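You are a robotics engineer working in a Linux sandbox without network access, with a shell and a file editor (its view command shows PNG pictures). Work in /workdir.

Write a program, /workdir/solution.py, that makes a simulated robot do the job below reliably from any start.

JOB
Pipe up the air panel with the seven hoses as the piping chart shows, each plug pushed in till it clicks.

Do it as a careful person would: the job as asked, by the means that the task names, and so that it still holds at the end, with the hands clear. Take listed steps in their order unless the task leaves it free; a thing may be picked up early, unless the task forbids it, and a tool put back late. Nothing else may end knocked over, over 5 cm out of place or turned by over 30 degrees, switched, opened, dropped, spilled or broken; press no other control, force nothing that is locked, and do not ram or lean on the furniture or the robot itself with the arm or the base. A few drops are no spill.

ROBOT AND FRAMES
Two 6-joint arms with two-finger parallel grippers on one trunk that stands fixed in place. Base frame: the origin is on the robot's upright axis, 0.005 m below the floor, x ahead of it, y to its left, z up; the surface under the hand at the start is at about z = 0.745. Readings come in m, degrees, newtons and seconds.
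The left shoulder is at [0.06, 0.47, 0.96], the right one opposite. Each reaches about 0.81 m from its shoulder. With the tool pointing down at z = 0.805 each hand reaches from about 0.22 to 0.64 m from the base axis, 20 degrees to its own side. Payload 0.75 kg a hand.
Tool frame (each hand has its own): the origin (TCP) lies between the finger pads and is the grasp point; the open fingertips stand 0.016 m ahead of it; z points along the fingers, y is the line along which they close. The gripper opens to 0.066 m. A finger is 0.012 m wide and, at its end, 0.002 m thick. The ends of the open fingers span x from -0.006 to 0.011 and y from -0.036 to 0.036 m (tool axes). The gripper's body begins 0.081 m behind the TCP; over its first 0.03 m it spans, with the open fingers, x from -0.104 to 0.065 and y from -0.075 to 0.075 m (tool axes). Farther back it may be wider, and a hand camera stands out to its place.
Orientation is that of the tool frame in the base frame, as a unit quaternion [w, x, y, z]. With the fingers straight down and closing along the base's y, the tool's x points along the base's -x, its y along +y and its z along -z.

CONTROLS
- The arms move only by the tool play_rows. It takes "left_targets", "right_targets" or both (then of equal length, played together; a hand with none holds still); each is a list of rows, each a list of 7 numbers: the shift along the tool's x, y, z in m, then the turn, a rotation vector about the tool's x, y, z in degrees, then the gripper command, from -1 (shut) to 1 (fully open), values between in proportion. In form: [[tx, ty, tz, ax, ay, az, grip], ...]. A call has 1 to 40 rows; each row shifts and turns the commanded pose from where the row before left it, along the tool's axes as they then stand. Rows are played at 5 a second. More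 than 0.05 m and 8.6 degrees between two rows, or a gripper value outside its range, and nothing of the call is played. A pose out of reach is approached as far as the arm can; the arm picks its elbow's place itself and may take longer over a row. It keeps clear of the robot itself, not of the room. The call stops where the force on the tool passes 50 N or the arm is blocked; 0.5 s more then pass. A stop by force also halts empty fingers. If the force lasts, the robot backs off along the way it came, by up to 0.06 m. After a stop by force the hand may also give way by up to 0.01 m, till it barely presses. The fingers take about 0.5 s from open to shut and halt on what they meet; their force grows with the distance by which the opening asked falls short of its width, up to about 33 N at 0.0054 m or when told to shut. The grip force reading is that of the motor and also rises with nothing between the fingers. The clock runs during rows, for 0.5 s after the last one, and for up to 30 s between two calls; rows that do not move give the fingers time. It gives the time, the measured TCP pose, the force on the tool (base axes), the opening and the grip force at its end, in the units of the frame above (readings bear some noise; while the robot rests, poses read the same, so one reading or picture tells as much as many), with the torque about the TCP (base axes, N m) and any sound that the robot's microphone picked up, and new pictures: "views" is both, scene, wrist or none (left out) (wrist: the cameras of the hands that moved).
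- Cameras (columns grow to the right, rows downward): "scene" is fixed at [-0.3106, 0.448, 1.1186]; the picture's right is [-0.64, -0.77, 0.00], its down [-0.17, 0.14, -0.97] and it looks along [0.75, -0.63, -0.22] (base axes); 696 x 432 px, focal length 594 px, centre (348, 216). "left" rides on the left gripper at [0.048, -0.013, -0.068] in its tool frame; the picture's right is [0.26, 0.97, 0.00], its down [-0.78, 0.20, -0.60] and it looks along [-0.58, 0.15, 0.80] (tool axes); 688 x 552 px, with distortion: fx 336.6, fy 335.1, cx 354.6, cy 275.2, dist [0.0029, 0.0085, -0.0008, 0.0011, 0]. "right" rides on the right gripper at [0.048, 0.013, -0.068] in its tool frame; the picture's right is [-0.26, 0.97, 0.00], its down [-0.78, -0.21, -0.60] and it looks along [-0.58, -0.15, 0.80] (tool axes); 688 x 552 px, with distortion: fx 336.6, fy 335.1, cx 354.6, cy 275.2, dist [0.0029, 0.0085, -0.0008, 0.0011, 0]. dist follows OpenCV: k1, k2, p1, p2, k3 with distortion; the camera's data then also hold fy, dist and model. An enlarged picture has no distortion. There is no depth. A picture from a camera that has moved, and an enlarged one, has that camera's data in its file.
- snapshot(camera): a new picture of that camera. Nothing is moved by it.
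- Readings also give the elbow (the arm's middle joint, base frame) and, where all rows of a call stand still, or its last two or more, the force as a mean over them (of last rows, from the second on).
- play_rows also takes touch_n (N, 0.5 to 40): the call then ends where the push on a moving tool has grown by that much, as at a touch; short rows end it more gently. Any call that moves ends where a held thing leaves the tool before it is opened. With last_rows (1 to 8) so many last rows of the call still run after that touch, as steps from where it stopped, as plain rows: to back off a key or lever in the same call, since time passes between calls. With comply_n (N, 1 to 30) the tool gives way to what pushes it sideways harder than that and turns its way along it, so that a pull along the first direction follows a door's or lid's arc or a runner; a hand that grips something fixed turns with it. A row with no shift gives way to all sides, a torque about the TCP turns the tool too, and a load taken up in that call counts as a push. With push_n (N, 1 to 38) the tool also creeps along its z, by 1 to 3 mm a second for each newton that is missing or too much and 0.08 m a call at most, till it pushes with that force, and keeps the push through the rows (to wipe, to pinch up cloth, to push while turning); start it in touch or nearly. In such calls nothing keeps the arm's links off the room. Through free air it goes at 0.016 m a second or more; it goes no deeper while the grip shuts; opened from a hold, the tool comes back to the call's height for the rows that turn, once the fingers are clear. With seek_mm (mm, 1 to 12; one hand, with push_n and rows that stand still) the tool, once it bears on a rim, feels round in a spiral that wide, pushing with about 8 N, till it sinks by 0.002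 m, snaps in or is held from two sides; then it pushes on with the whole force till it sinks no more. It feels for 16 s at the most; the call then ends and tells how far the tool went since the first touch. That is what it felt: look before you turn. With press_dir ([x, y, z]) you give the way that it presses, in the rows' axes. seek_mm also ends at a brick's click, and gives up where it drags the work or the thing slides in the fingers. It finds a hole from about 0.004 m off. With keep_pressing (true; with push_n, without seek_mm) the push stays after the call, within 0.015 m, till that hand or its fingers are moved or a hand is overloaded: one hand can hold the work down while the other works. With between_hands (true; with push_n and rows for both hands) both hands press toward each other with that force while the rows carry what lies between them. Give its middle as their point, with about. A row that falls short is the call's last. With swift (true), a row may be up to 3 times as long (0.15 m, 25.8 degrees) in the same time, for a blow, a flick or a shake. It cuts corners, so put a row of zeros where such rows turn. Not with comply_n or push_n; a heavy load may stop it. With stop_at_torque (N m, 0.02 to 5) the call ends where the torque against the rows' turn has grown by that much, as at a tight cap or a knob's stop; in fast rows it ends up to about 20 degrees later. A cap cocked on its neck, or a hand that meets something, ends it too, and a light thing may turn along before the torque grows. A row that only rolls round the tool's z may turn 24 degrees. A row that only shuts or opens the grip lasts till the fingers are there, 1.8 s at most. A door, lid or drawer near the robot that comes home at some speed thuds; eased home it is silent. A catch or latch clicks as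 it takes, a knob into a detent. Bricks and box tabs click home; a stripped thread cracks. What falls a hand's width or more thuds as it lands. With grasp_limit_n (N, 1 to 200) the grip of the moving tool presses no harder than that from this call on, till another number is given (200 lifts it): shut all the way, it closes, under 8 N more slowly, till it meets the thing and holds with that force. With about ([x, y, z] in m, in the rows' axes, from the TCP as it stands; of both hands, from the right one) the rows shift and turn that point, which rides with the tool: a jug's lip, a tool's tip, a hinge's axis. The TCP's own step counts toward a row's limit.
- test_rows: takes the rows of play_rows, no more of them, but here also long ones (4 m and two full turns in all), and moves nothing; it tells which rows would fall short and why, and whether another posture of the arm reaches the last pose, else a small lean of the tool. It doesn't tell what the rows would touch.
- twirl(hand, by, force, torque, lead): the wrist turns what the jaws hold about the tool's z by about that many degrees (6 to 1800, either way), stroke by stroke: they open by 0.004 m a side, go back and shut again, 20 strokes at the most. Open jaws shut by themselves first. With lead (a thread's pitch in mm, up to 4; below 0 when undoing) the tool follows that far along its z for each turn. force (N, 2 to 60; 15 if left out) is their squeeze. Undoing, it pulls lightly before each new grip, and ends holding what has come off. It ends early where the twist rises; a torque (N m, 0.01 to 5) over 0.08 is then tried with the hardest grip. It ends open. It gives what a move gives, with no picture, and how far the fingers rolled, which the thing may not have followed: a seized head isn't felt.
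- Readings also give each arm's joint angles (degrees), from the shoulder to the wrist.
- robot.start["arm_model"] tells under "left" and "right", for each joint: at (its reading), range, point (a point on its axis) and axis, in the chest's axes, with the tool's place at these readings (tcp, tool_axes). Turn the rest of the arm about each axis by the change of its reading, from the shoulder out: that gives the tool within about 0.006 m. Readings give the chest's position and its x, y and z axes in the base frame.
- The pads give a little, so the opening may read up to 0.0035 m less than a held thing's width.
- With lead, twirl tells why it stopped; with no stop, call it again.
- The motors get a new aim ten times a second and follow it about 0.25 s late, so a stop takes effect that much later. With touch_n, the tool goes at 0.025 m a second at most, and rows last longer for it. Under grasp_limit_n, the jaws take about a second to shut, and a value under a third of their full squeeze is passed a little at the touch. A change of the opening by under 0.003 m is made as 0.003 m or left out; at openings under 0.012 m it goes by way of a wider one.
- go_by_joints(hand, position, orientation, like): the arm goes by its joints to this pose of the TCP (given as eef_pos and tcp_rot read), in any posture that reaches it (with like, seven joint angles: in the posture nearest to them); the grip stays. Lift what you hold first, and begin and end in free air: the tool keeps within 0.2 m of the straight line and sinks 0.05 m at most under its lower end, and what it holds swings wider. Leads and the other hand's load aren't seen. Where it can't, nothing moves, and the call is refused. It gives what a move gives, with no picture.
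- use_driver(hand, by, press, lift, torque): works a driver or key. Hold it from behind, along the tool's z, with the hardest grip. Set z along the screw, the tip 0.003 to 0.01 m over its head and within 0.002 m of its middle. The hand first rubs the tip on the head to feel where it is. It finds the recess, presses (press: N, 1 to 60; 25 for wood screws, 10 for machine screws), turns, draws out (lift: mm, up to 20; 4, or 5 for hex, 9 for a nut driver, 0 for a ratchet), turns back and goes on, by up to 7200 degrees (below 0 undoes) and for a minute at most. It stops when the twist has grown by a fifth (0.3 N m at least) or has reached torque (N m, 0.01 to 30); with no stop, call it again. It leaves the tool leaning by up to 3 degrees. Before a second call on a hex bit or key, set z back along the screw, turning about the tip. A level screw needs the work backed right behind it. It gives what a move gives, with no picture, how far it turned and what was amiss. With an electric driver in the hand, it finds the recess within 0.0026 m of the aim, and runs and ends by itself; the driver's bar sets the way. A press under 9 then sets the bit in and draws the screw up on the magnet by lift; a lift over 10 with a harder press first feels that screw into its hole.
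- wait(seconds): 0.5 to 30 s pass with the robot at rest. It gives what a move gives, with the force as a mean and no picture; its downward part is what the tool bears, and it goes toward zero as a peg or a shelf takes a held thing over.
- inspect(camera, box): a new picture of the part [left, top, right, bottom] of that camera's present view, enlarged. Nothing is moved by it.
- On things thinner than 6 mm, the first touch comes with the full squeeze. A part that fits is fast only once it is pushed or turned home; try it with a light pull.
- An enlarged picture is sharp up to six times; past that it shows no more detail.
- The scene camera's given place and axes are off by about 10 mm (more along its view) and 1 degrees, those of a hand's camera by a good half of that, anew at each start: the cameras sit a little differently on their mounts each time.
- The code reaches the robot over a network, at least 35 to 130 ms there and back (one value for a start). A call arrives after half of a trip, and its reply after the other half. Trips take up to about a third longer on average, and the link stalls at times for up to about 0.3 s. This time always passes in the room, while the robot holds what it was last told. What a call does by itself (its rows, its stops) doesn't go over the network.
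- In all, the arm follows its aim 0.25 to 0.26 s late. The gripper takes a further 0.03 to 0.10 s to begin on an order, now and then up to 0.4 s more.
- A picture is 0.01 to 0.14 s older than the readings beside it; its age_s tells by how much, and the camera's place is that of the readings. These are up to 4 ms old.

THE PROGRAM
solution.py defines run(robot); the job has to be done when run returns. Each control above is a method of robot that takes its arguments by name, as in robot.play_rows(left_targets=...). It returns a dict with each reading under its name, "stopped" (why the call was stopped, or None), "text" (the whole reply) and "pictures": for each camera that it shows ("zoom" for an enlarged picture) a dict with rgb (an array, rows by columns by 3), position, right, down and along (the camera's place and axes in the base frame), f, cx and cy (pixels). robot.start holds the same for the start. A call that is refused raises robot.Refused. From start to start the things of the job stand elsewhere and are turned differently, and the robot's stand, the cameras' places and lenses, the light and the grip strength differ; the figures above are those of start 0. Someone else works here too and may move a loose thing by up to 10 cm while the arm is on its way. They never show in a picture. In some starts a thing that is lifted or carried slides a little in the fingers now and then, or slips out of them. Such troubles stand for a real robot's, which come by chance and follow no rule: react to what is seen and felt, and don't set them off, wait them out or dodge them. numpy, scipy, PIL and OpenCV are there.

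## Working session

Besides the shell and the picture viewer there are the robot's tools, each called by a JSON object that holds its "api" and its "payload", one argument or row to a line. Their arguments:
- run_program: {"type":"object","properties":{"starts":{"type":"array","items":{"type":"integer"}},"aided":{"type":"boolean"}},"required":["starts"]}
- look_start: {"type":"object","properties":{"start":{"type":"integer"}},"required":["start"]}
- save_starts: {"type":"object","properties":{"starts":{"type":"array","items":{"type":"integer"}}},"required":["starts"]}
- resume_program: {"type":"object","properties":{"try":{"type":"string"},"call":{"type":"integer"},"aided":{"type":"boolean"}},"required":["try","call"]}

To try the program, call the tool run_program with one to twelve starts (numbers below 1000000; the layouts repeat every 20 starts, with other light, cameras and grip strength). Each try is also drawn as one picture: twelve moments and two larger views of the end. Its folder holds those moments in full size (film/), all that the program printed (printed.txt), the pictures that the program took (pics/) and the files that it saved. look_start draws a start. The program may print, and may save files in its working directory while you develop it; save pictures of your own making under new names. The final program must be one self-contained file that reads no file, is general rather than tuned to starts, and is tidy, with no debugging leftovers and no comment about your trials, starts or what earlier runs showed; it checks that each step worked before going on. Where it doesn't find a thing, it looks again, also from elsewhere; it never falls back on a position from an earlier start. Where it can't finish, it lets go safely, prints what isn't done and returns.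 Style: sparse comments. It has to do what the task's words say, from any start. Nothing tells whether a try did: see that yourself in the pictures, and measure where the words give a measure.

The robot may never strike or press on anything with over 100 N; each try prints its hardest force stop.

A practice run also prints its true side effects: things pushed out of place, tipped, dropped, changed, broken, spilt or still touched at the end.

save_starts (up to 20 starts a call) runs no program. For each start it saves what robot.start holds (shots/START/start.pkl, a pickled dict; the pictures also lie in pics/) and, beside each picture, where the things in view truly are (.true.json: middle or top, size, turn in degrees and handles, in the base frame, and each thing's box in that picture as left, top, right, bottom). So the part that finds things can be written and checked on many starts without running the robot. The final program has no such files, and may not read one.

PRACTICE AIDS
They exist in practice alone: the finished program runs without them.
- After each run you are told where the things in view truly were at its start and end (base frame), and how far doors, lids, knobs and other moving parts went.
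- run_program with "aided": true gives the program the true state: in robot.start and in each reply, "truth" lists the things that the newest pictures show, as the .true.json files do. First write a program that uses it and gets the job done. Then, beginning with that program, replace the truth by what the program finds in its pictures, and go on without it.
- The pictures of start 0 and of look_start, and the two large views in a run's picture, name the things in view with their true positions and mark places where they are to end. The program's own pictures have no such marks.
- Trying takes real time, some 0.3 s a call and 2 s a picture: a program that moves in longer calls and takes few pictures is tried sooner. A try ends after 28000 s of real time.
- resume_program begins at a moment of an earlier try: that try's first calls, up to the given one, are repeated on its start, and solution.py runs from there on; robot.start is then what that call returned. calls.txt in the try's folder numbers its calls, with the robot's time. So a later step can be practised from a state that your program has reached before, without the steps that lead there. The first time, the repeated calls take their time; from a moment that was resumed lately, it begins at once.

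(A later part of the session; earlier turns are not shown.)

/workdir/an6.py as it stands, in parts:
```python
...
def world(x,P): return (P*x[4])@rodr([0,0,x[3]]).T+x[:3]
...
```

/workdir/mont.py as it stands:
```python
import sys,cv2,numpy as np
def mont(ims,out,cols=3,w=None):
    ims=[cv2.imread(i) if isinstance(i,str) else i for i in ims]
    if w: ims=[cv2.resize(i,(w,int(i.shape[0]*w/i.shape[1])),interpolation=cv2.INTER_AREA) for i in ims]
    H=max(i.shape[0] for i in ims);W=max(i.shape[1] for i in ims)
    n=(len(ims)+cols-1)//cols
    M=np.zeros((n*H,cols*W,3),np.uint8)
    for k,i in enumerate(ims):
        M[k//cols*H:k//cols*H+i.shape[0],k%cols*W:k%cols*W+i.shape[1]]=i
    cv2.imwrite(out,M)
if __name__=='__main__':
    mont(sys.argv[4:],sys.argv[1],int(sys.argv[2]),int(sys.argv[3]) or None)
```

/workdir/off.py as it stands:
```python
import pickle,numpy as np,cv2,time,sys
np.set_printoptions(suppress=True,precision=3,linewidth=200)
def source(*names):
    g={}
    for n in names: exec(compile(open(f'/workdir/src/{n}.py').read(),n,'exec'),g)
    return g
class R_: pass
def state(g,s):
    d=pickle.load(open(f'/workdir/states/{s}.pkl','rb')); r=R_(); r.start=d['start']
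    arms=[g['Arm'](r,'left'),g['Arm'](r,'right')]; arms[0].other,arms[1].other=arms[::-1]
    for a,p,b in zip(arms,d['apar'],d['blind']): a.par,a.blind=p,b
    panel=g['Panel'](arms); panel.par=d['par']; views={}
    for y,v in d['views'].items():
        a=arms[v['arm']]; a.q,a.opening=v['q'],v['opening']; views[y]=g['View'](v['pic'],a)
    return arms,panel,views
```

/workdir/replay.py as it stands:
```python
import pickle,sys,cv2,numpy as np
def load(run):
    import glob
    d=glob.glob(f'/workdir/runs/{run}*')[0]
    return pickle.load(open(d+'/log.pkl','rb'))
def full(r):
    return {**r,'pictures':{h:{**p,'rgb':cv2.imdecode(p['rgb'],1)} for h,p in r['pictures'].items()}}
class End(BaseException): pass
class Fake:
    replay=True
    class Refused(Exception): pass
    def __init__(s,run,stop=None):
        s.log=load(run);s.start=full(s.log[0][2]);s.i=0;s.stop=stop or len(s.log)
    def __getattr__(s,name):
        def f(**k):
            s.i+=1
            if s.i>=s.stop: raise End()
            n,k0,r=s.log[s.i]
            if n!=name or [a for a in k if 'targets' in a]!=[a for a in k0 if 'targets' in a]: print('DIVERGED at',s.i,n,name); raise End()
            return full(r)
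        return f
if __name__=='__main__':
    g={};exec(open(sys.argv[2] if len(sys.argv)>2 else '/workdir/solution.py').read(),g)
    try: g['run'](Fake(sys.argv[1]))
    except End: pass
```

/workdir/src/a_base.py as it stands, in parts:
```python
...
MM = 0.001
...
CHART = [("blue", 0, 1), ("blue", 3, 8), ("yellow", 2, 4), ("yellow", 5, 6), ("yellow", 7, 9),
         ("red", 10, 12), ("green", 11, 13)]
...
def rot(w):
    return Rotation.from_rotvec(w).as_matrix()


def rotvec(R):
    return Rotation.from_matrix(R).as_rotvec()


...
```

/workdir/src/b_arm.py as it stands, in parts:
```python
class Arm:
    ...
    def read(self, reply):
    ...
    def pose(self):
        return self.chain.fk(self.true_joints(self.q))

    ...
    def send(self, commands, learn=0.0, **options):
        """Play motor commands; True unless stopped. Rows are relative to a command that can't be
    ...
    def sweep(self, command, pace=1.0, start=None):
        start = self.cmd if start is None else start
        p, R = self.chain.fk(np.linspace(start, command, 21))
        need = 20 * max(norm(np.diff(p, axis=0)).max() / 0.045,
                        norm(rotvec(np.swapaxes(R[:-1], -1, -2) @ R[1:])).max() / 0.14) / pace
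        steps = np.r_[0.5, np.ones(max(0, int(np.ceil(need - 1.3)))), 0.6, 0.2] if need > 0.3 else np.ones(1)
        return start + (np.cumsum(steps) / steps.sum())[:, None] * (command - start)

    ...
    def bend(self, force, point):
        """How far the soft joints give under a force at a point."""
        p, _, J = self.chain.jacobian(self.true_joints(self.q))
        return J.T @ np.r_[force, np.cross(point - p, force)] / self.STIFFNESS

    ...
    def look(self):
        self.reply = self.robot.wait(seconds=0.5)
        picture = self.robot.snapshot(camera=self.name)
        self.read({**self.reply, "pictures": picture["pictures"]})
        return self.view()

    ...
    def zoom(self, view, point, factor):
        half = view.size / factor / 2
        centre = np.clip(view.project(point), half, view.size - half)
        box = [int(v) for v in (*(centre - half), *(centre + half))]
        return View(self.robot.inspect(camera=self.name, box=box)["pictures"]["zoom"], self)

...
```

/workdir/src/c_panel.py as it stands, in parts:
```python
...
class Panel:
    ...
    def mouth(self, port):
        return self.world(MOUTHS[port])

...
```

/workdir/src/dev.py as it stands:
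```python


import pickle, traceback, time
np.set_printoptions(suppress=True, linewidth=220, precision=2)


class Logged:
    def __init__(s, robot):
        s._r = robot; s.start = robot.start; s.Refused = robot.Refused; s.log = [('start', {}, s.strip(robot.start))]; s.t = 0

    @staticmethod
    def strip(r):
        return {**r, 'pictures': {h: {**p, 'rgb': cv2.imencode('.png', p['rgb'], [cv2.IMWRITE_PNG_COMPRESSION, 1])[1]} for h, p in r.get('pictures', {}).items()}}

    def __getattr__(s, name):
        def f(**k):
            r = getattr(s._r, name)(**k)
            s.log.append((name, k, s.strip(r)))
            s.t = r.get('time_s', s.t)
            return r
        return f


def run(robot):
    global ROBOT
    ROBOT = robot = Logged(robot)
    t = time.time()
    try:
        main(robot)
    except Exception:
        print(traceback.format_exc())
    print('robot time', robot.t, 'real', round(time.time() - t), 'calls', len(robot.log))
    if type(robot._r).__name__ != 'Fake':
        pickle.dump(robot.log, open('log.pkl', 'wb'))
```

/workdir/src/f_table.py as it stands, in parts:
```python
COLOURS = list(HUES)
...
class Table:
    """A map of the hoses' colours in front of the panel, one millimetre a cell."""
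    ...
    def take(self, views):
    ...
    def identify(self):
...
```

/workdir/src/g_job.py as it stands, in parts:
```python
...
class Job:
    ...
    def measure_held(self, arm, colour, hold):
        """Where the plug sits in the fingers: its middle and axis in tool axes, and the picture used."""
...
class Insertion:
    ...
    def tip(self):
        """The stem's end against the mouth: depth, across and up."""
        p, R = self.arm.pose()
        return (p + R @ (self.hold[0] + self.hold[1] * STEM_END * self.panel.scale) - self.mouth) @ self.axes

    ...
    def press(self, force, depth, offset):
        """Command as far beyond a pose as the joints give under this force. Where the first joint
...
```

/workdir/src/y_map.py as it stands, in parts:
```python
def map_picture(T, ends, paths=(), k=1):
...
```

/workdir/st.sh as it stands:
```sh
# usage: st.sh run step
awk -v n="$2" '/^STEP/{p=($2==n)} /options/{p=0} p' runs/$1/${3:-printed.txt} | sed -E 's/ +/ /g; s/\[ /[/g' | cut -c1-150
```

```bash
cd /workdir && ls runs/016_start5 | grep -v -E "^d[0-9]|^map"; cat src/y_res.py; cat src/z_exp8.py | head -30; python - <<'E'
import json,glob
f=glob.glob('shots/0/pics/*.true.json')[0]
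print(json.dumps(json.load(open(f)))[:900])
E
```

```text
calls.txt
film
film.png
log.pkl
pics
printed.txt
solution.py

_main = main
def main(robot):
    now = robot.start
    robot.start = {**now, **{'arm_model': {'left': {'at': [55.42, 33.17, 0.0, 55.19, -0.07, 93.18, 55.11], 'range': [[-175.0, 175.0], [-104.0, 70.0], [0.0, 0.0], [2.0, 178.0], [-175.0, 175.0], [-105.0, 126.0], [-175.0, 175.0]], 'point': [[0.06, 0.47, -0.048], [0.06, 0.47, 0.0], [0.06, 0.47, 0.0], [0.1814, 0.2938, 0.2185], [0.2949, 0.1292, 0.2243], [0.3516, 0.0469, 0.2271], [0.3502, 0.0493, 0.1224]], 'axis': [[0.0, 0.0, -1.0], [0.8233, 0.5675, 0.0], [0.0, 0.0, 0.0], [0.8233, 0.5675, 0.0], [-0.5673, 0.823, -0.0286], [0.8233, 0.5676, 0.0013], [0.0142, -0.0229, 0.9996]], 'slides': [False, False, False, False, False, False, False], 'tcp': [0.3489, 0.0515, 0.0274], 'tool_axes': [[-0.9999, 0.0043, 0.0135], [0.0046, 0.9997, 0.0228], [-0.0134, 0.0229, -0.9996]]}, 'right': {'at': [13.76, -5.51, 0.0, 100.23, -0.1, 86.49, 13.7], 'range': [[-175.0, 175.0], [-104.0, 70.0], [0.0, 0.0], [2.0, 178.0], [-175.0, 175.0], [-105.0, 126.0], [-175.0, 175.0]], 'point': [[0.06, -0.47, -0.0481], [0.06, -0.47, 0.0], [0.06, -0.47, 0.0], [0.0896, -0.4628, 0.3043], [0.2832, -0.4154, 0.2879], [0.38, -0.3917, 0.2796], [0.3779, -0.3924, 0.1749]], 'axis': [[0.0, 0.0, 1.0], [-0.2378, 0.9713, 0.0], [0.0, 0.0, 0.0], [-0.2378, 0.9713, 0.0], [0.968, 0.237, -0.0823], [-0.2379, 0.9713, -0.0017], [-0.0202, -0.0067, -0.9998]], 'slides': [False, False, False, False, False, False, False], 'tcp': [0.376, -0.393, 0.0799], 'tool_axes': [[-0.9998, -0.0001, 0.0194], [-0.0003, 1.0, -0.0067], [-0.0194, -0.0067, -0.9998]]}}, 'chest position': [0.0001, -0.0001, 0.9599]}, 'pictures': {'left': {k: np.array(v) for k, v in {'position': [0.3015, 0.0371, 1.0554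], 'right': [-0.2526, 0.9672, 0.0251], 'down': [0.7844, 0.1895, 0.5906], 'along': [0.5665, 0.1689, -0.8066]}.items()}}}
    read = Arm.read
    Arm.read = lambda s, r: read(s, now if r is robot.start else r)
    _main(robot)


def main(robot):
    arm = Arm(robot, 'left'); n = heading(-0.022); arm.grip = -1
    p0, R0 = arm.pose(); q0 = arm.q.copy(); tip = p0 + R0[:, 2] * .012 + n * .02
    def show(tag):
        r = arm.reply; p, R = arm.pose(); J = arm.chain.jacobian(arm.q)[2]
        print(tag, r['time_s'], 'd', (p - p0) * 1000, 'rot', np.degrees(rotvec(R @ R0.T)), 'F', r['left_force'], 'tau', J.T @ np.r_[r['left_force'], r['left_moment']], 'err', round(1000 * norm(arm.chain.fk(arm.cmd)[0] - p)), (r['stopped'] or '')[:50])
    def resync():
        r = arm.reply; J = arm.chain.jacobian(arm.q)[2]
        arm.cmd = arm.q - J.T @ np.r_[r['left_force'], r['left_moment']] / arm.STIFFNESS * -1
    for F in (8, 12, 14, 16, 17, 18, 19, 20, 22, 24, 26):
        ok = arm.send(arm.sweep(q0 + arm.bend(n * F, tip), .3)); show(f'ramp {F}')
        if not ok: break
    arm.read(robot.wait(seconds=.5))
    for F in (12, 18, 24, 28):
        ok = arm.send(arm.sweep(q0 + arm.bend(n * F, tip), .5), push_n=F, press_dir=(R0.T @ n).tolist()); show(f'push_n {F}')
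        if not ok: break
    if ok: arm.send(arm.sweep(q0, .5)); show('unload')
    arm.cmd = arm.q.copy() if not ok else arm.cmd
    for F in (22, 28):
        arm.send(arm.sweep(q0 + arm.bend(n * 14, tip), .6)); show('pre')
        ok = arm.send(np.linspace(arm.cmd, q0 + arm.bend(n * F, tip), 1 + int(np.ceil((F - 14) / 8)))[1:]); show(f'fast {F}')
        if ok: arm.send(arm.sweep(q0, .5)); show('unload')
{"time_s": 0.0, "things": [{"name": "blue hose", "centre": [0.36, -0.168, 0.748], "corners": [[0.457, -0.142, 0.752], [0.286, -0.141, 0.747], [0.278, -0.174, 0.747], [0.45, -0.228, 0.752]], "top_z": 0.752, "box": [321, 280, 397, 316]}, {"name": "blue plug", "centre": [0.478, -0.146, 0.752], "size": [0.014, 0.014, 0.047], "yaw": -102.0, "tilt": 90, "foot_top_z": [0.745, 0.759], "box": [309, 280, 323, 292]}, {"name": "blue plug", "centre": [0.469, -0.238, 0.752], "size": [0.014, 0.014, 0.047], "yaw": -118.0, "tilt": 90, "foot_top_z": [0.745, 0.759], "box": [354, 271, 364, 283]}, {"name": "blue hose", "centre": [0.314, 0.054, 0.748], "corners": [[0.422, -0.006, 0.752], [0.385, 0.134, 0.752], [0.236, 0.054, 0.747], [0.243, 0.021, 0.747]], "top_z": 0.752, "box": [191, 315, 290, 366]}, {"name": "blue plug", "centre": [0.406, 0.137, 0.752], "size": [0.014, 0.014, 0.047], "yaw": -82.0, "tilt": 9
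```

```bash
cd /workdir && cat > mkres.py <<'E'
"""mkres.py RUN N: state of the run's own program after call N -> res.pkl"""
import sys,types,pickle,glob,os,io,contextlib
sys.path.insert(0,'/workdir')
import replay
d=glob.glob(f'/workdir/runs/{sys.argv[1]}*')[0]
m=types.ModuleType('sol'); sys.modules['sol']=m
os.makedirs('/tmp/rp',exist_ok=True); os.chdir('/tmp/rp')
exec(open(d+'/solution.py').read(),m.__dict__)
try:
    with contextlib.redirect_stdout(io.StringIO()): m.run(replay.Fake(sys.argv[1],int(sys.argv[2])+1))
except replay.End as e:
    tb=e.__traceback__; objs={}
    while tb:
        s=tb.tb_frame.f_locals.get('self')
        if s is not None: objs.setdefault(type(s).__name__,s)
        tb=tb.tb_next
    for a in objs['Job'].arms: a.robot=None
    objs['Job'].panel.views=[]
    pickle.dump(objs,open('/workdir/'+(sys.argv[3] if len(sys.argv)>3 else 'res.pkl'),'wb')); print(list(objs), m.ROBOT.t)
E
cat > src/y_res.py <<'E'


def restore(robot, name='res.pkl'):
    import pickle
    class U(pickle.Unpickler):
        def find_class(s, mod, n):
            return globals()[n] if mod == 'sol' else super().find_class(mod, n)
    objs = U(open('/workdir/' + name, 'rb')).load()
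    for a in objs['Job'].arms: a.robot = robot
    return objs
E
cat > src/z_e1.py <<'E'


def main(robot):
    o = restore(robot); I = o['Insertion']; arm = I.arm
    def pic(n):
        v = arm.look(); p, R = arm.pose()
        z = arm.zoom(v, I.mouth - .008 * I.panel.inward, 4); cv2.imwrite(f'p{n}.jpg', z.rgb[..., ::-1])
        I.job.measure_held(arm, I.colour, I.hold)
        print('   axis', np.degrees(R @ I.hold[1] @ I.axes)[1:], arm.reply[arm.name + '_moment'])
    offset = I.tip()[1:]
    pic(7)
    for force in (13, 17, 21):
        I.press(force, min(I.tip()[0] + 2 * MM, 0.014), offset); pic(force)
E
time python mkres.py 016_start5 196
cat > bx.sh <<'E'
cd /workdir; cat src/a_base.py src/b_arm.py src/c_panel.py src/d_plug.py src/e_cal.py src/f_table.py src/g_job.py src/y_dbg.py src/y_map.py src/y_res.py src/$1.py src/dev.py > solution.py
E
sh bx.sh z_e1
```

```text
['Job', 'Insertion', 'Arm'] 346.1
real	0m15.306s
user	0m17.230s
sys	0m0.420s
```

{"api": "resume_program", "payload": {
  "try": "016_start5",
  "call": 196
}}

```text
start 5: the program ran to its end; ended at 355 s after 19 calls; force stops 0; side effects: air plug6a is still touched; picture: runs/017_start5/film.png
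truly, at the start (base frame, m): blue hose middle [0.405, 0.012, 0.737]; blue plug middle [0.525, 0.051, 0.74], turned -80.0 degrees; blue plug middle [0.509, 0.025, 0.74], turned -68.0 degrees; blue hose middle [0.392, 0.293, 0.736]; blue plug middle [0.51, 0.286, 0.74], turned -105.0 degrees; blue plug middle [0.498, 0.239, 0.74], turned -105.0 degrees; yellow hose middle [0.268, 0.24, 0.737]; yellow plug middle [0.298, 0.336, 0.74], turned -56.0 degrees; yellow plug middle [0.381, 0.24, 0.74], turned -72.0 degrees; yellow hose middle [0.448, -0.17, 0.737]; yellow plug middle [0.521, -0.136, 0.74], turned -86.0 degrees; yellow plug middle [0.549, -0.161, 0.74], turned -76.0 degrees; yellow hose middle [0.324, 0.161, 0.737]; yellow plug middle [0.411, 0.176, 0.74], turned -103.0 degrees; yellow plug middle [0.411, 0.1, 0.74], turned -116.0 degrees; red hose middle [0.393, -0.305, 0.737]
truly, at the end (base frame, m): blue hose middle [0.422, -0.029, 0.738]; blue plug middle [0.516, 0.05, 0.74], turned -62.0 degrees; blue plug middle [0.514, 0.028, 0.74], turned -48.0 degrees; blue hose middle [0.392, 0.293, 0.736]; blue plug middle [0.51, 0.286, 0.74], turned -105.0 degrees; blue plug middle [0.498, 0.239, 0.74], turned -105.0 degrees; yellow hose middle [0.268, 0.24, 0.737]; yellow plug middle [0.298, 0.336, 0.74], turned -56.0 degrees; yellow plug middle [0.381, 0.24, 0.74], turned -72.0 degrees; yellow hose middle [0.448, -0.17, 0.737]; yellow plug middle [0.521, -0.136, 0.74], turned -86.0 degrees; yellow plug middle [0.549, -0.161, 0.74], turned -76.0 degrees; yellow hose middle [0.423, 0.087, 0.747]; yellow plug middle [0.422, 0.184, 0.74], turned -23.0 degrees; yellow plug middle [0.537, 0.106, 0.764], turned -86.0 degrees; red hose middle [0.393, -0.305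, 0.737]
  hold [ 2.25 -0.15 11.64] pitch 6.6 q 0.84 0.0122
   axis [-0.06 -0.05] [-0.01, 0.07, 0.06]
   F 13 [ 8.47 -0.6   0.17] [-10.7, 0.2, -2.3]  
  hold [ 2.34 -0.14 11.5 ] pitch 7.3 q 0.84 0.0122
   axis [-0.17  0.12] [-0.08, 0.27, 0.03]
   F 17 [ 9.75 -0.69  0.19] [-21.9, -3.8, -1.0]  
  hold [ 2.64 -0.09 11.08] pitch 8.4 q 0.88 0.0122
   axis [-0.05  0.11] [0.03, 0.07, 0.05]
   F 21 [10.11 -0.72 -0.24] [-24.9, -2.9, -2.2]  
  hold [ 2.85 -0.13 11.46] pitch 7.3 q 0.8 0.0122
   axis [ 0.03 -0.12] [0.02, 0.1, 0.04]
robot time 354.8 real 20 calls 20
```

```bash
cd /workdir && R=runs/017_start5; python mont.py /tmp/m.png 2 600 $R/p7.jpg $R/p13.jpg $R/p17.jpg $R/p21.jpg
```

```text
(no output)
```

View /tmp/m.png

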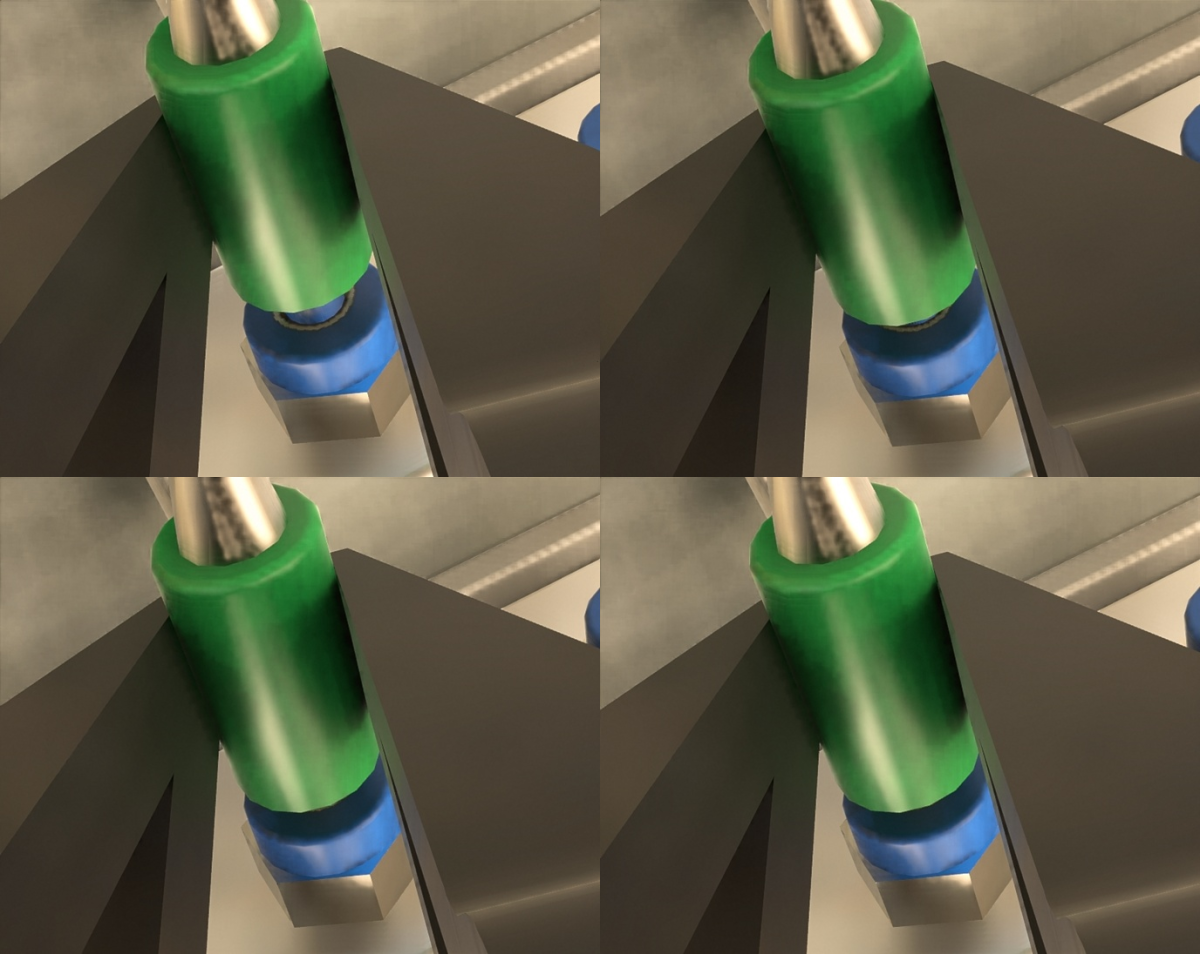

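```bash
cd /workdir && cat > src/z_e1.py <<'E'


def main(robot):
    o = restore(robot); I = o['Insertion']; arm = I.arm
    offset = I.tip()[1:]
    def push(F, side=(0, 0), turn=(0, 0, 0)):
        point = I.mouth + I.axes[:, 0] * 3 * MM
        p, R = I.pose(min(I.tip()[0] + 2 * MM, .014), offset)
        T = rot(I.axes @ np.radians(turn))
        goal = arm.goal(point + T @ (p - point), T @ R)
        arm.send(arm.sweep(goal + arm.lead * [0, 1, 1, 1, 1, 1] + arm.bend(I.axes @ [F, *side], point), 0.4))
        print(F, side, turn, I.tip() * 1000, np.degrees(rotvec(arm.pose()[1] @ R.T)) @ I.axes, np.array(arm.reply[arm.name + '_force']) @ I.axes, 'click' * arm.clicked)
    push(13); push(17)
    for side in [(3, 0), (0, 3), (-3, 0), (0, -3), (6, 0), (0, 6), (-6, 0), (0, -6)]:
        if not arm.clicked: push(18, side)
    for turn in [(0, 1.5, 0), (0, 0, 1.5), (0, -1.5, 0), (0, 0, -1.5), (4, 0, 0), (-4, 0, 0)]:
        if not arm.clicked: push(18, (0, 0), turn)
E
sh bx.sh z_e1
```

```text
(no output)
```

{"api": "resume_program", "payload": {
  "try": "016_start5",
  "call": 196
}}

```text
start 5: the program ran to its end; ended at 352 s after 5 calls; force stops 0; side effects: air plug6a is still touched; picture: runs/018_start5/film.png
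truly, at the start (base frame, m): blue hose middle [0.405, 0.012, 0.737]; blue plug middle [0.525, 0.051, 0.74], turned -80.0 degrees; blue plug middle [0.509, 0.025, 0.74], turned -68.0 degrees; blue hose middle [0.392, 0.293, 0.736]; blue plug middle [0.51, 0.286, 0.74], turned -105.0 degrees; blue plug middle [0.498, 0.239, 0.74], turned -105.0 degrees; yellow hose middle [0.268, 0.24, 0.737]; yellow plug middle [0.298, 0.336, 0.74], turned -56.0 degrees; yellow plug middle [0.381, 0.24, 0.74], turned -72.0 degrees; yellow hose middle [0.448, -0.17, 0.737]; yellow plug middle [0.521, -0.136, 0.74], turned -86.0 degrees; yellow plug middle [0.549, -0.161, 0.74], turned -76.0 degrees; yellow hose middle [0.324, 0.161, 0.737]; yellow plug middle [0.411, 0.176, 0.74], turned -103.0 degrees; yellow plug middle [0.411, 0.1, 0.74], turned -116.0 degrees; red hose middle [0.393, -0.305, 0.737]
truly, at the end (base frame, m): blue hose middle [0.423, -0.031, 0.738]; blue plug middle [0.515, 0.05, 0.74], turned -61.0 degrees; blue plug middle [0.514, 0.029, 0.74], turned -47.0 degrees; blue hose middle [0.392, 0.293, 0.736]; blue plug middle [0.51, 0.286, 0.74], turned -105.0 degrees; blue plug middle [0.498, 0.239, 0.74], turned -105.0 degrees; yellow hose middle [0.268, 0.24, 0.737]; yellow plug middle [0.298, 0.336, 0.74], turned -56.0 degrees; yellow plug middle [0.381, 0.24, 0.74], turned -72.0 degrees; yellow hose middle [0.448, -0.17, 0.737]; yellow plug middle [0.521, -0.136, 0.74], turned -86.0 degrees; yellow plug middle [0.549, -0.161, 0.74], turned -76.0 degrees; yellow hose middle [0.423, 0.087, 0.747]; yellow plug middle [0.422, 0.184, 0.74], turned -23.0 degrees; yellow plug middle [0.537, 0.106, 0.764], turned -86.0 degrees; red hose middle [0.393, -0.305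, 0.737]
13 (0, 0) (0, 0, 0) [ 7.97 -0.67 -0.03] [-0.18  0.13 -0.1 ] [-12.46   1.04  -2.4 ] 
17 (0, 0) (0, 0, 0) [ 9.64 -0.52  0.06] [-0.21  0.1   0.03] [-23.31  -1.56   0.9 ] 
18 (3, 0) (0, 0, 0) [ 9.67 -0.49  0.15] [-0.27  0.1   0.01] [-18.32  -3.08  -1.6 ] 
18 (0, 3) (0, 0, 0) [12.27 -0.79 -0.07] [-0.19  0.13  0.03] [-19.86   0.06  -5.5 ] 
18 (-3, 0) (0, 0, 0) [15.28 -1.07 -0.14] [-0.17 -0.12 -0.2 ] [-23.58   1.17   0.6 ] click
robot time 352.0 real 9 calls 6
```

```bash
cd /workdir && cat > maps.py <<'E'
import sys,cv2,glob,numpy as np
from mont import mont
d=glob.glob(f'runs/{sys.argv[1]}*')[0]; x0,x1=map(int,sys.argv[2].split(':'))
ims=[]
for n in sys.argv[4:]:
    im=cv2.imread(f'{d}/map{int(n):02d}.png')[20:400,x0:x1].copy(); cv2.putText(im,n,(5,20),0,.7,(0,0,0),2); im[:,-1]=0; im[-1]=0; ims.append(im)
mont(ims,'/tmp/m.png',int(sys.argv[3]))
E
python maps.py 016_start0 230:700 3 1 6 7 8 9 12 13 14 15
```

```text
(no output)
```

View /tmp/m.png

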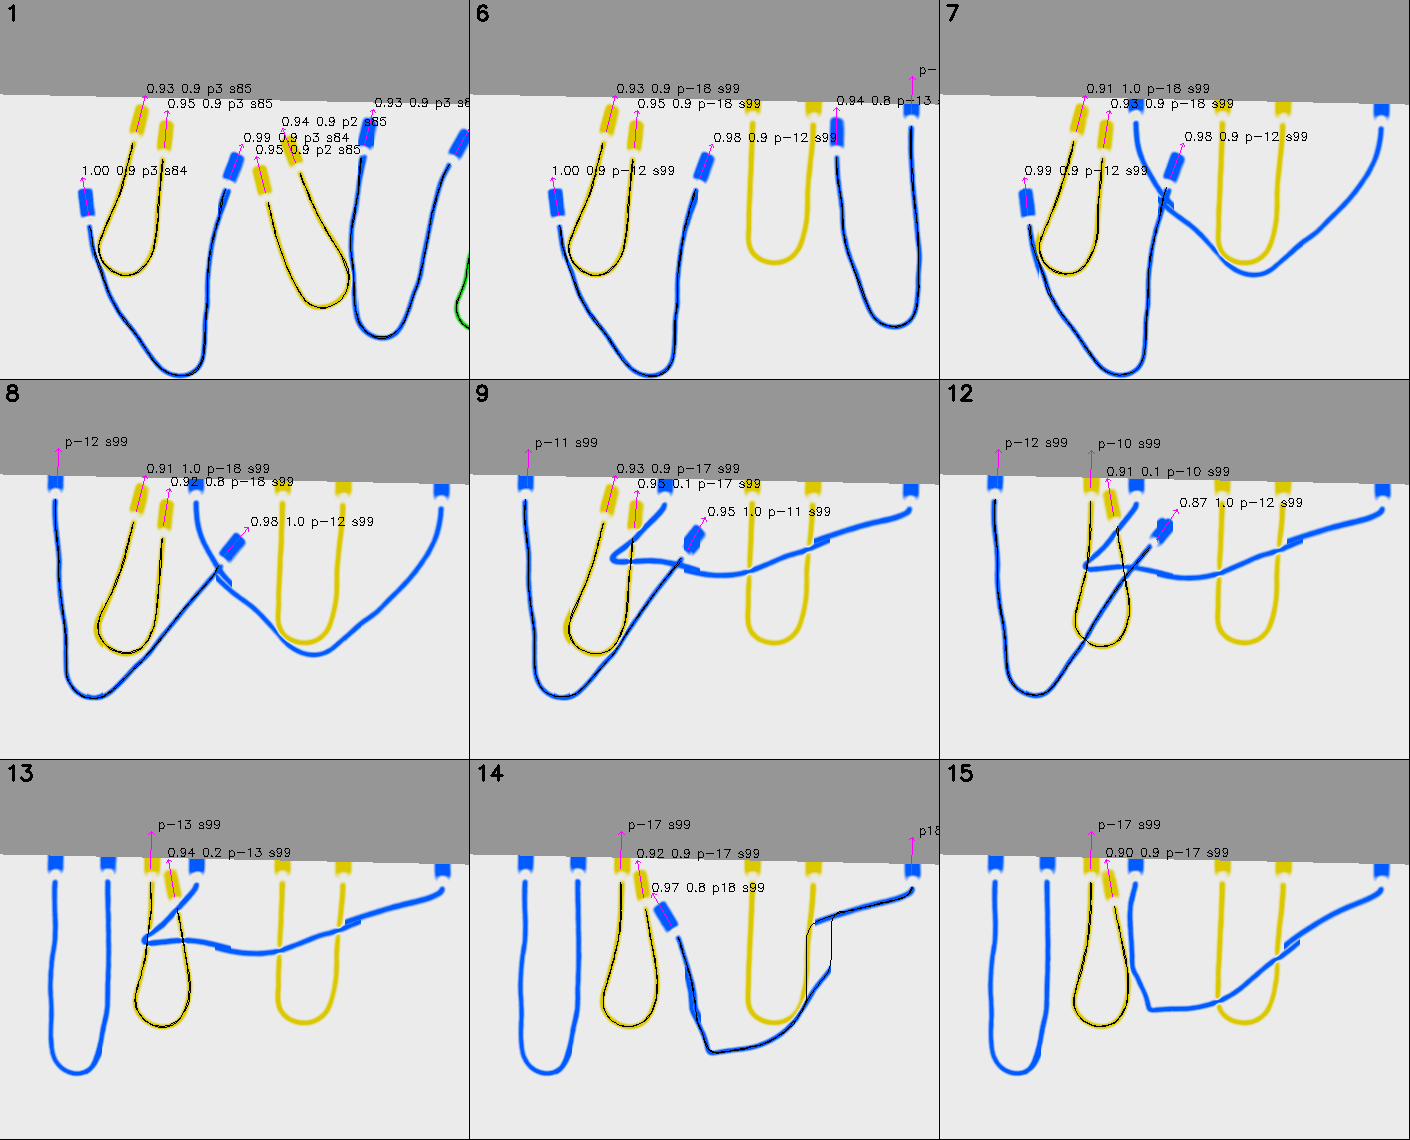

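```bash
cd /workdir && python maps.py 016_start5 530:1000 3 1 4 5 11 16 21 23 27 29
```

```text
(no output)
```

View /tmp/m.png

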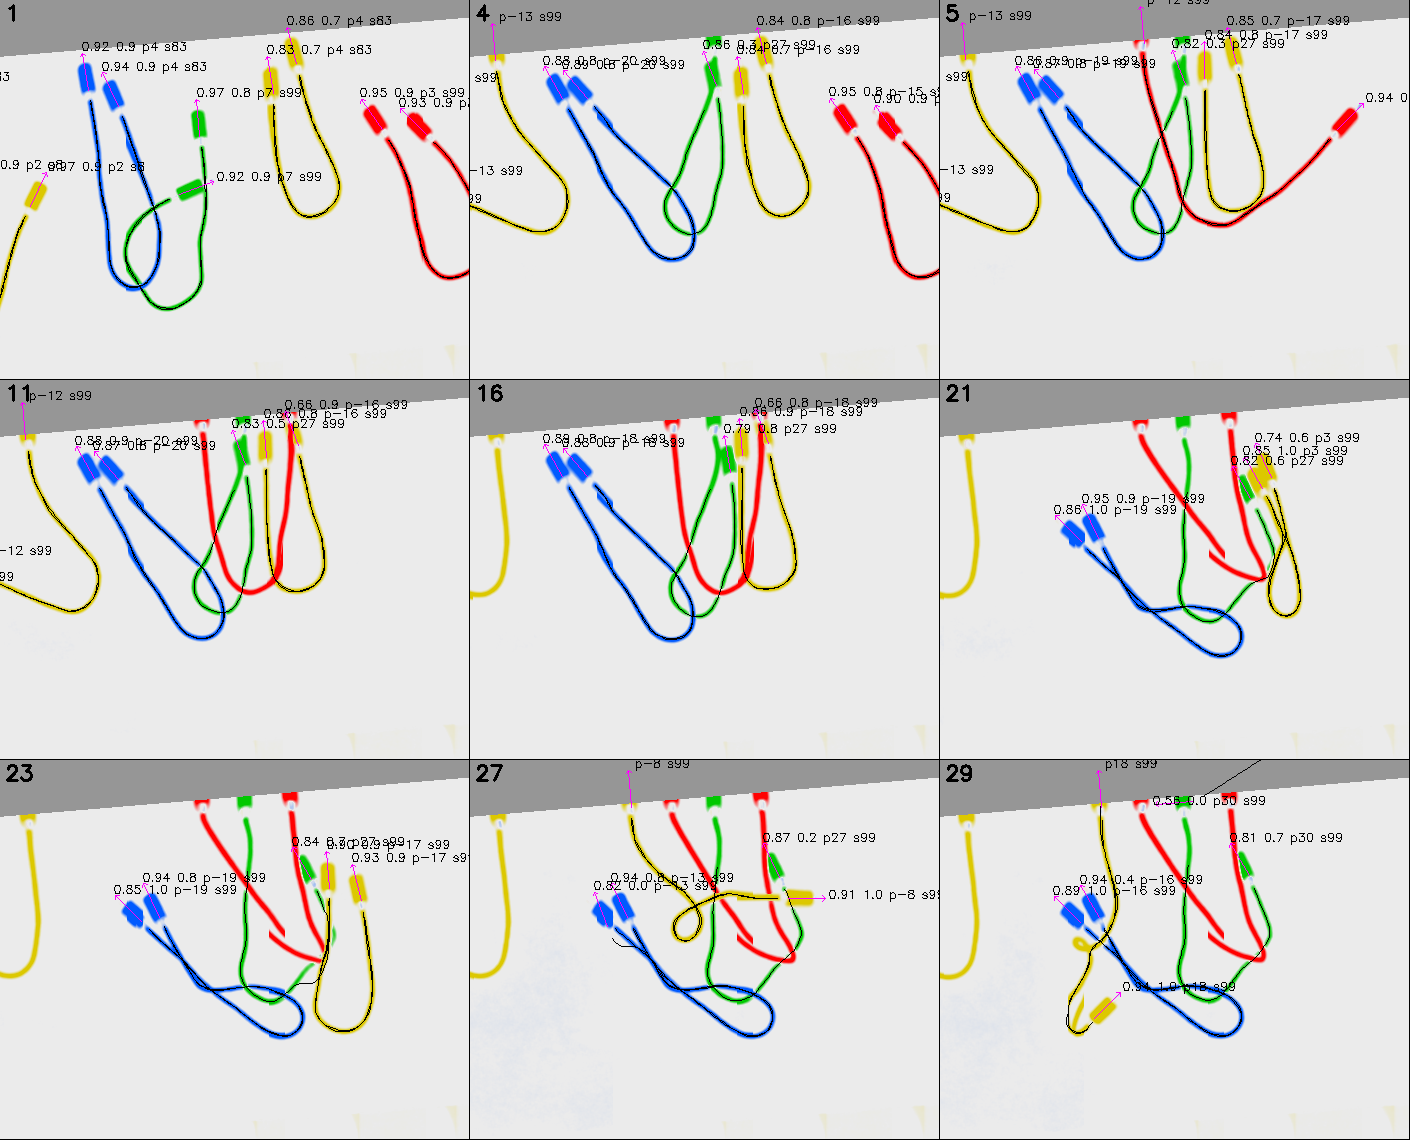

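```bash
cd /workdir && cat > t_maps.py <<'E'
from off import *
from mont import mont
g=source('a_base','b_arm','c_panel','d_plug','e_cal','f_table','g_job','y_map'); globals().update(g)
ims=[]
for s in range(12):
    arms,panel,views=state(g,s); T=Table(panel); T.take(views); T.identify()
    for e in T.ends: e.tag=''
    im=map_picture(T,T.ends)
    def px(p): c=(np.asarray(p)[...,:2]-T.corner[:2])/MM; return np.int32(np.round((np.array(T.SHAPE)-1-c)[...,::-1]))
    pal=dict(zip(COLOURS,[(255,90,0),(0,200,220),(0,0,255),(0,200,0)]))
    for c,a,b in CHART:
        for p in (a,b): cv2.circle(im,tuple(px(panel.mouth(p)+.015*panel.inward)),8,pal[c],-1)
    cv2.line(im,tuple(px(np.array([.11,0]))),tuple(px(np.array([.2,0]))),(0,0,0),3)
    cv2.line(im,tuple(px(panel.world(np.array([-.34,.26,0])))),tuple(px(panel.world(np.array([-.34,-.95,0])))),(0,0,0),1)
    cv2.putText(im,str(s),(140,480),0,1.2,(0,0,0),2); ims.append(im[:,130:1130])
mont(ims,'/tmp/m.png',3,620)
E
python t_maps.py
```

```text
(no output)
```

View /tmp/m.png

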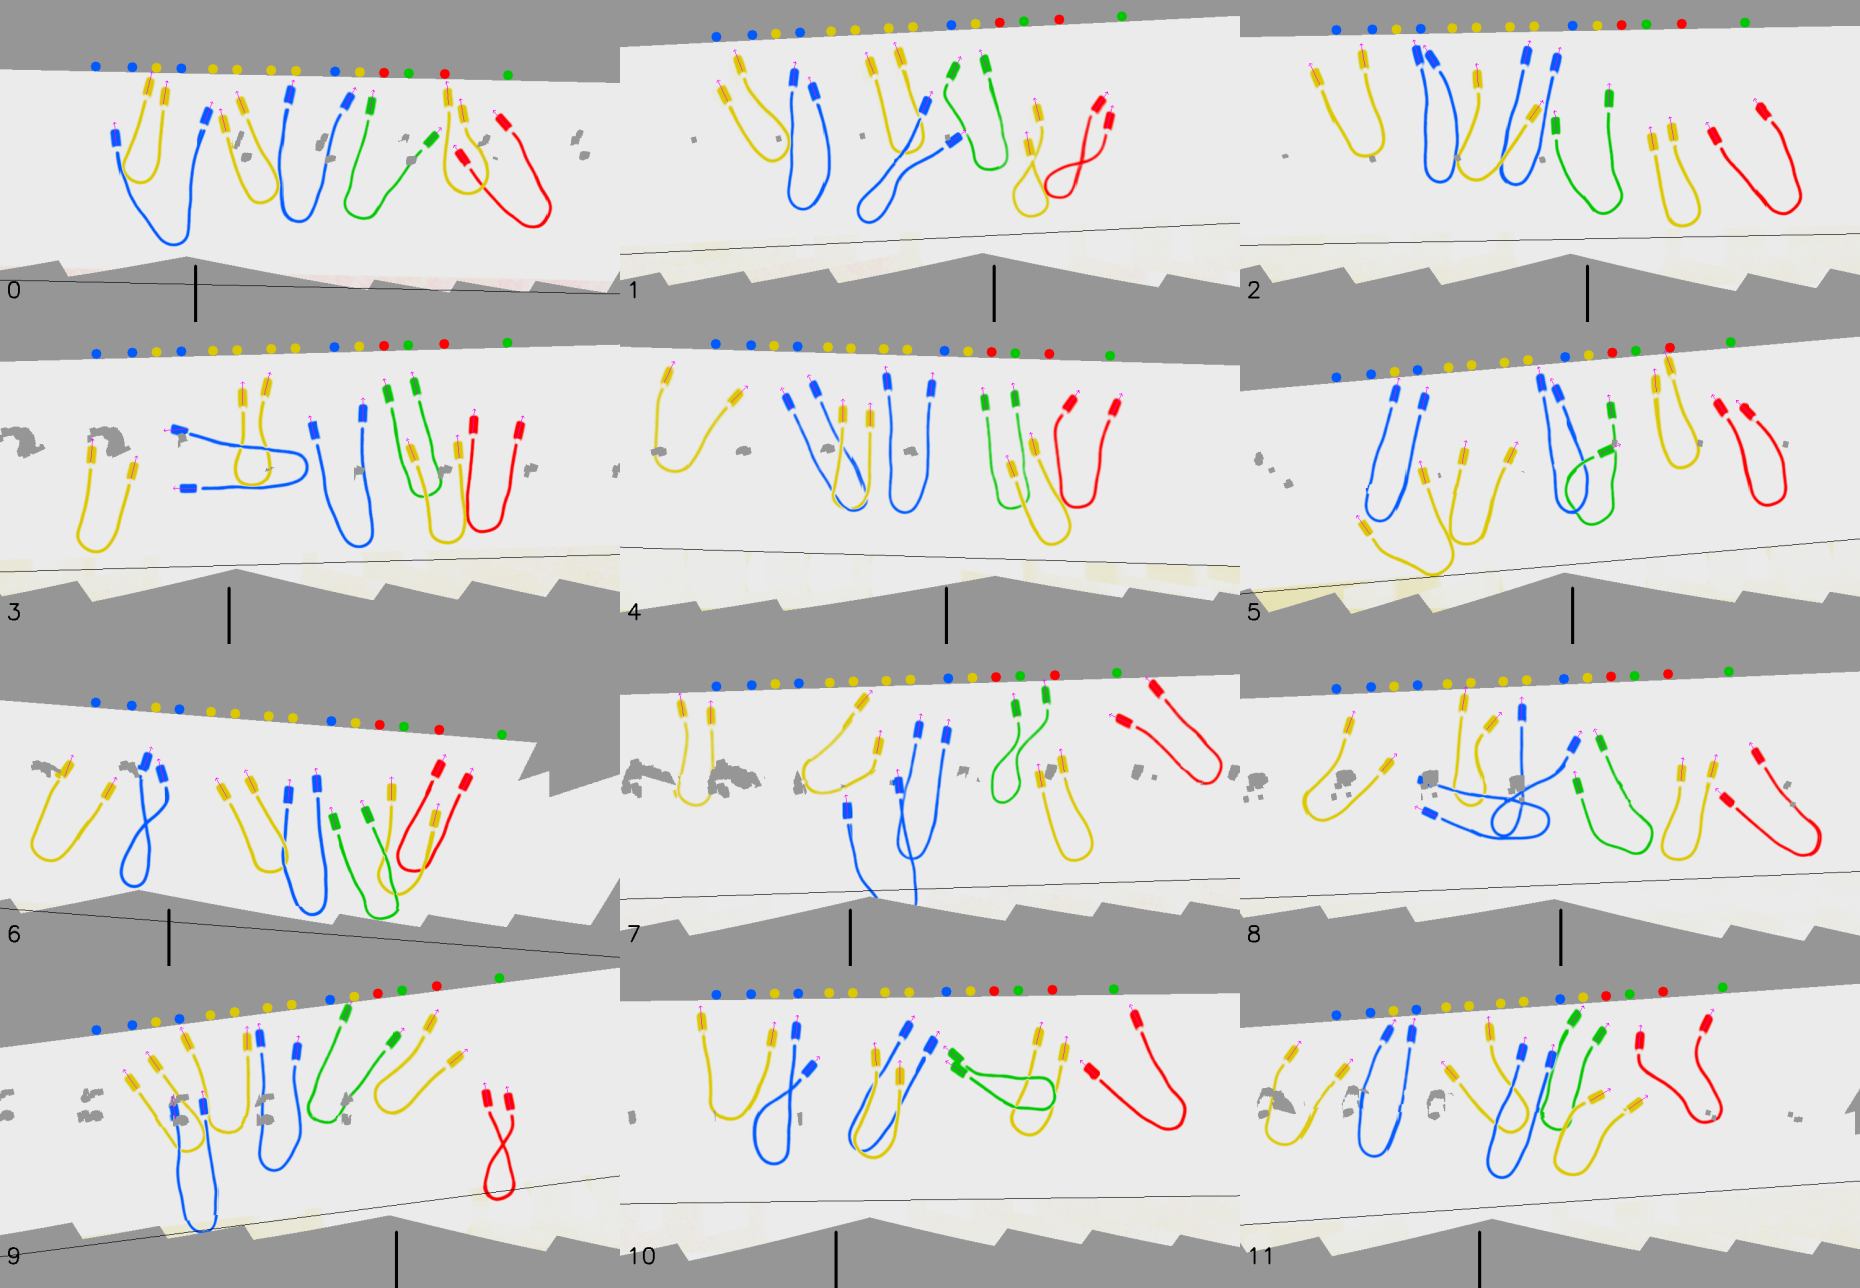

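```bash
cd /workdir && cat > pics.py <<'E'
import sys,pickle,glob,cv2
from mont import mont
ims=[]
for spec in sys.argv[3:]:
    run,a,b=spec.split(':')
    log=pickle.load(open(glob.glob(f'runs/{run}*')[0]+'/log.pkl','rb'))
    for i in range(int(a),int(b)):
        for h,p in log[i][2]['pictures'].items():
            if h=='zoom': continue
            im=cv2.imdecode(p['rgb'],1)[...,::-1].copy(); cv2.putText(im,f'{i}{h[0]}',(5,30),0,1,(255,0,255),2); ims.append(im)
print(len(ims)); mont(ims,'/tmp/m.png',int(sys.argv[1]),int(sys.argv[2]))
E
grep -E "^STEP (8|9|12|13|14) " runs/016_start0/printed.txt | cut -c1-30; sh st.sh 016_start0 8;  sh st.sh 016_start0 13; python pics.py 3 520 016_start0:224:236 016_start5:1120:1132
```

```text
STEP 8 422.4 call 243 blue [44
STEP 9 479.5 call 269 yellow [
STEP 12 614.5 call 333 blue [4
STEP 13 686.4 call 372 yellow 
STEP 14 726.1 call 388 blue [4
STEP 8 422.4 call 243 blue [443. -16.23] -40 to 1 [494.9 103.31] ('left', 20, 0) 0.98 1.0 p-12 s99
 loose [-3.72 -1.67 1.42] turn 0.9 tilt 1.4 q 0.91
 down [0.62 -0.18 0.07] width 0.0125
 hold [0.82 0.07 11.06] pitch 19.0 q 0.79 0.0125
Trying again: can't get before the port
 [None, None]
 shown {}
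STEP 13 686.4 call 372 yellow [485. 43.77] 10 to 4 [492.08 -26.73] None 0.94 0.2 p-13 s99
 shift left [412.32 30.47 749.75] 0.002 -> [315.12 20.89 749.75] -11.0
 down [0.61 -0.07 5.41] width 0.002
Trying again: stopped while lowering it
 ['stopped in row 7 (left hand): the held thing left the tool; the commanded pose is now the measured one', None]
 shown {3: 0.0}
3
```

View /tmp/m.png

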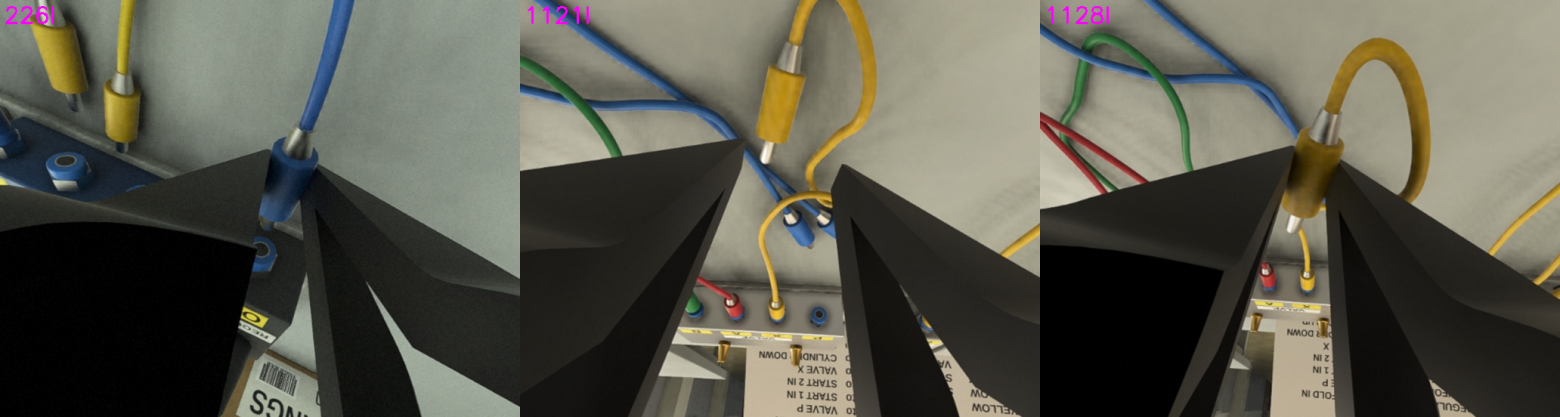

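```bash
cd /workdir && python pics.py 4 440 016_start0:244:262 016_start0:334:352 016_start5:1130:1160 016_start0:370:373
```

```text
11
```

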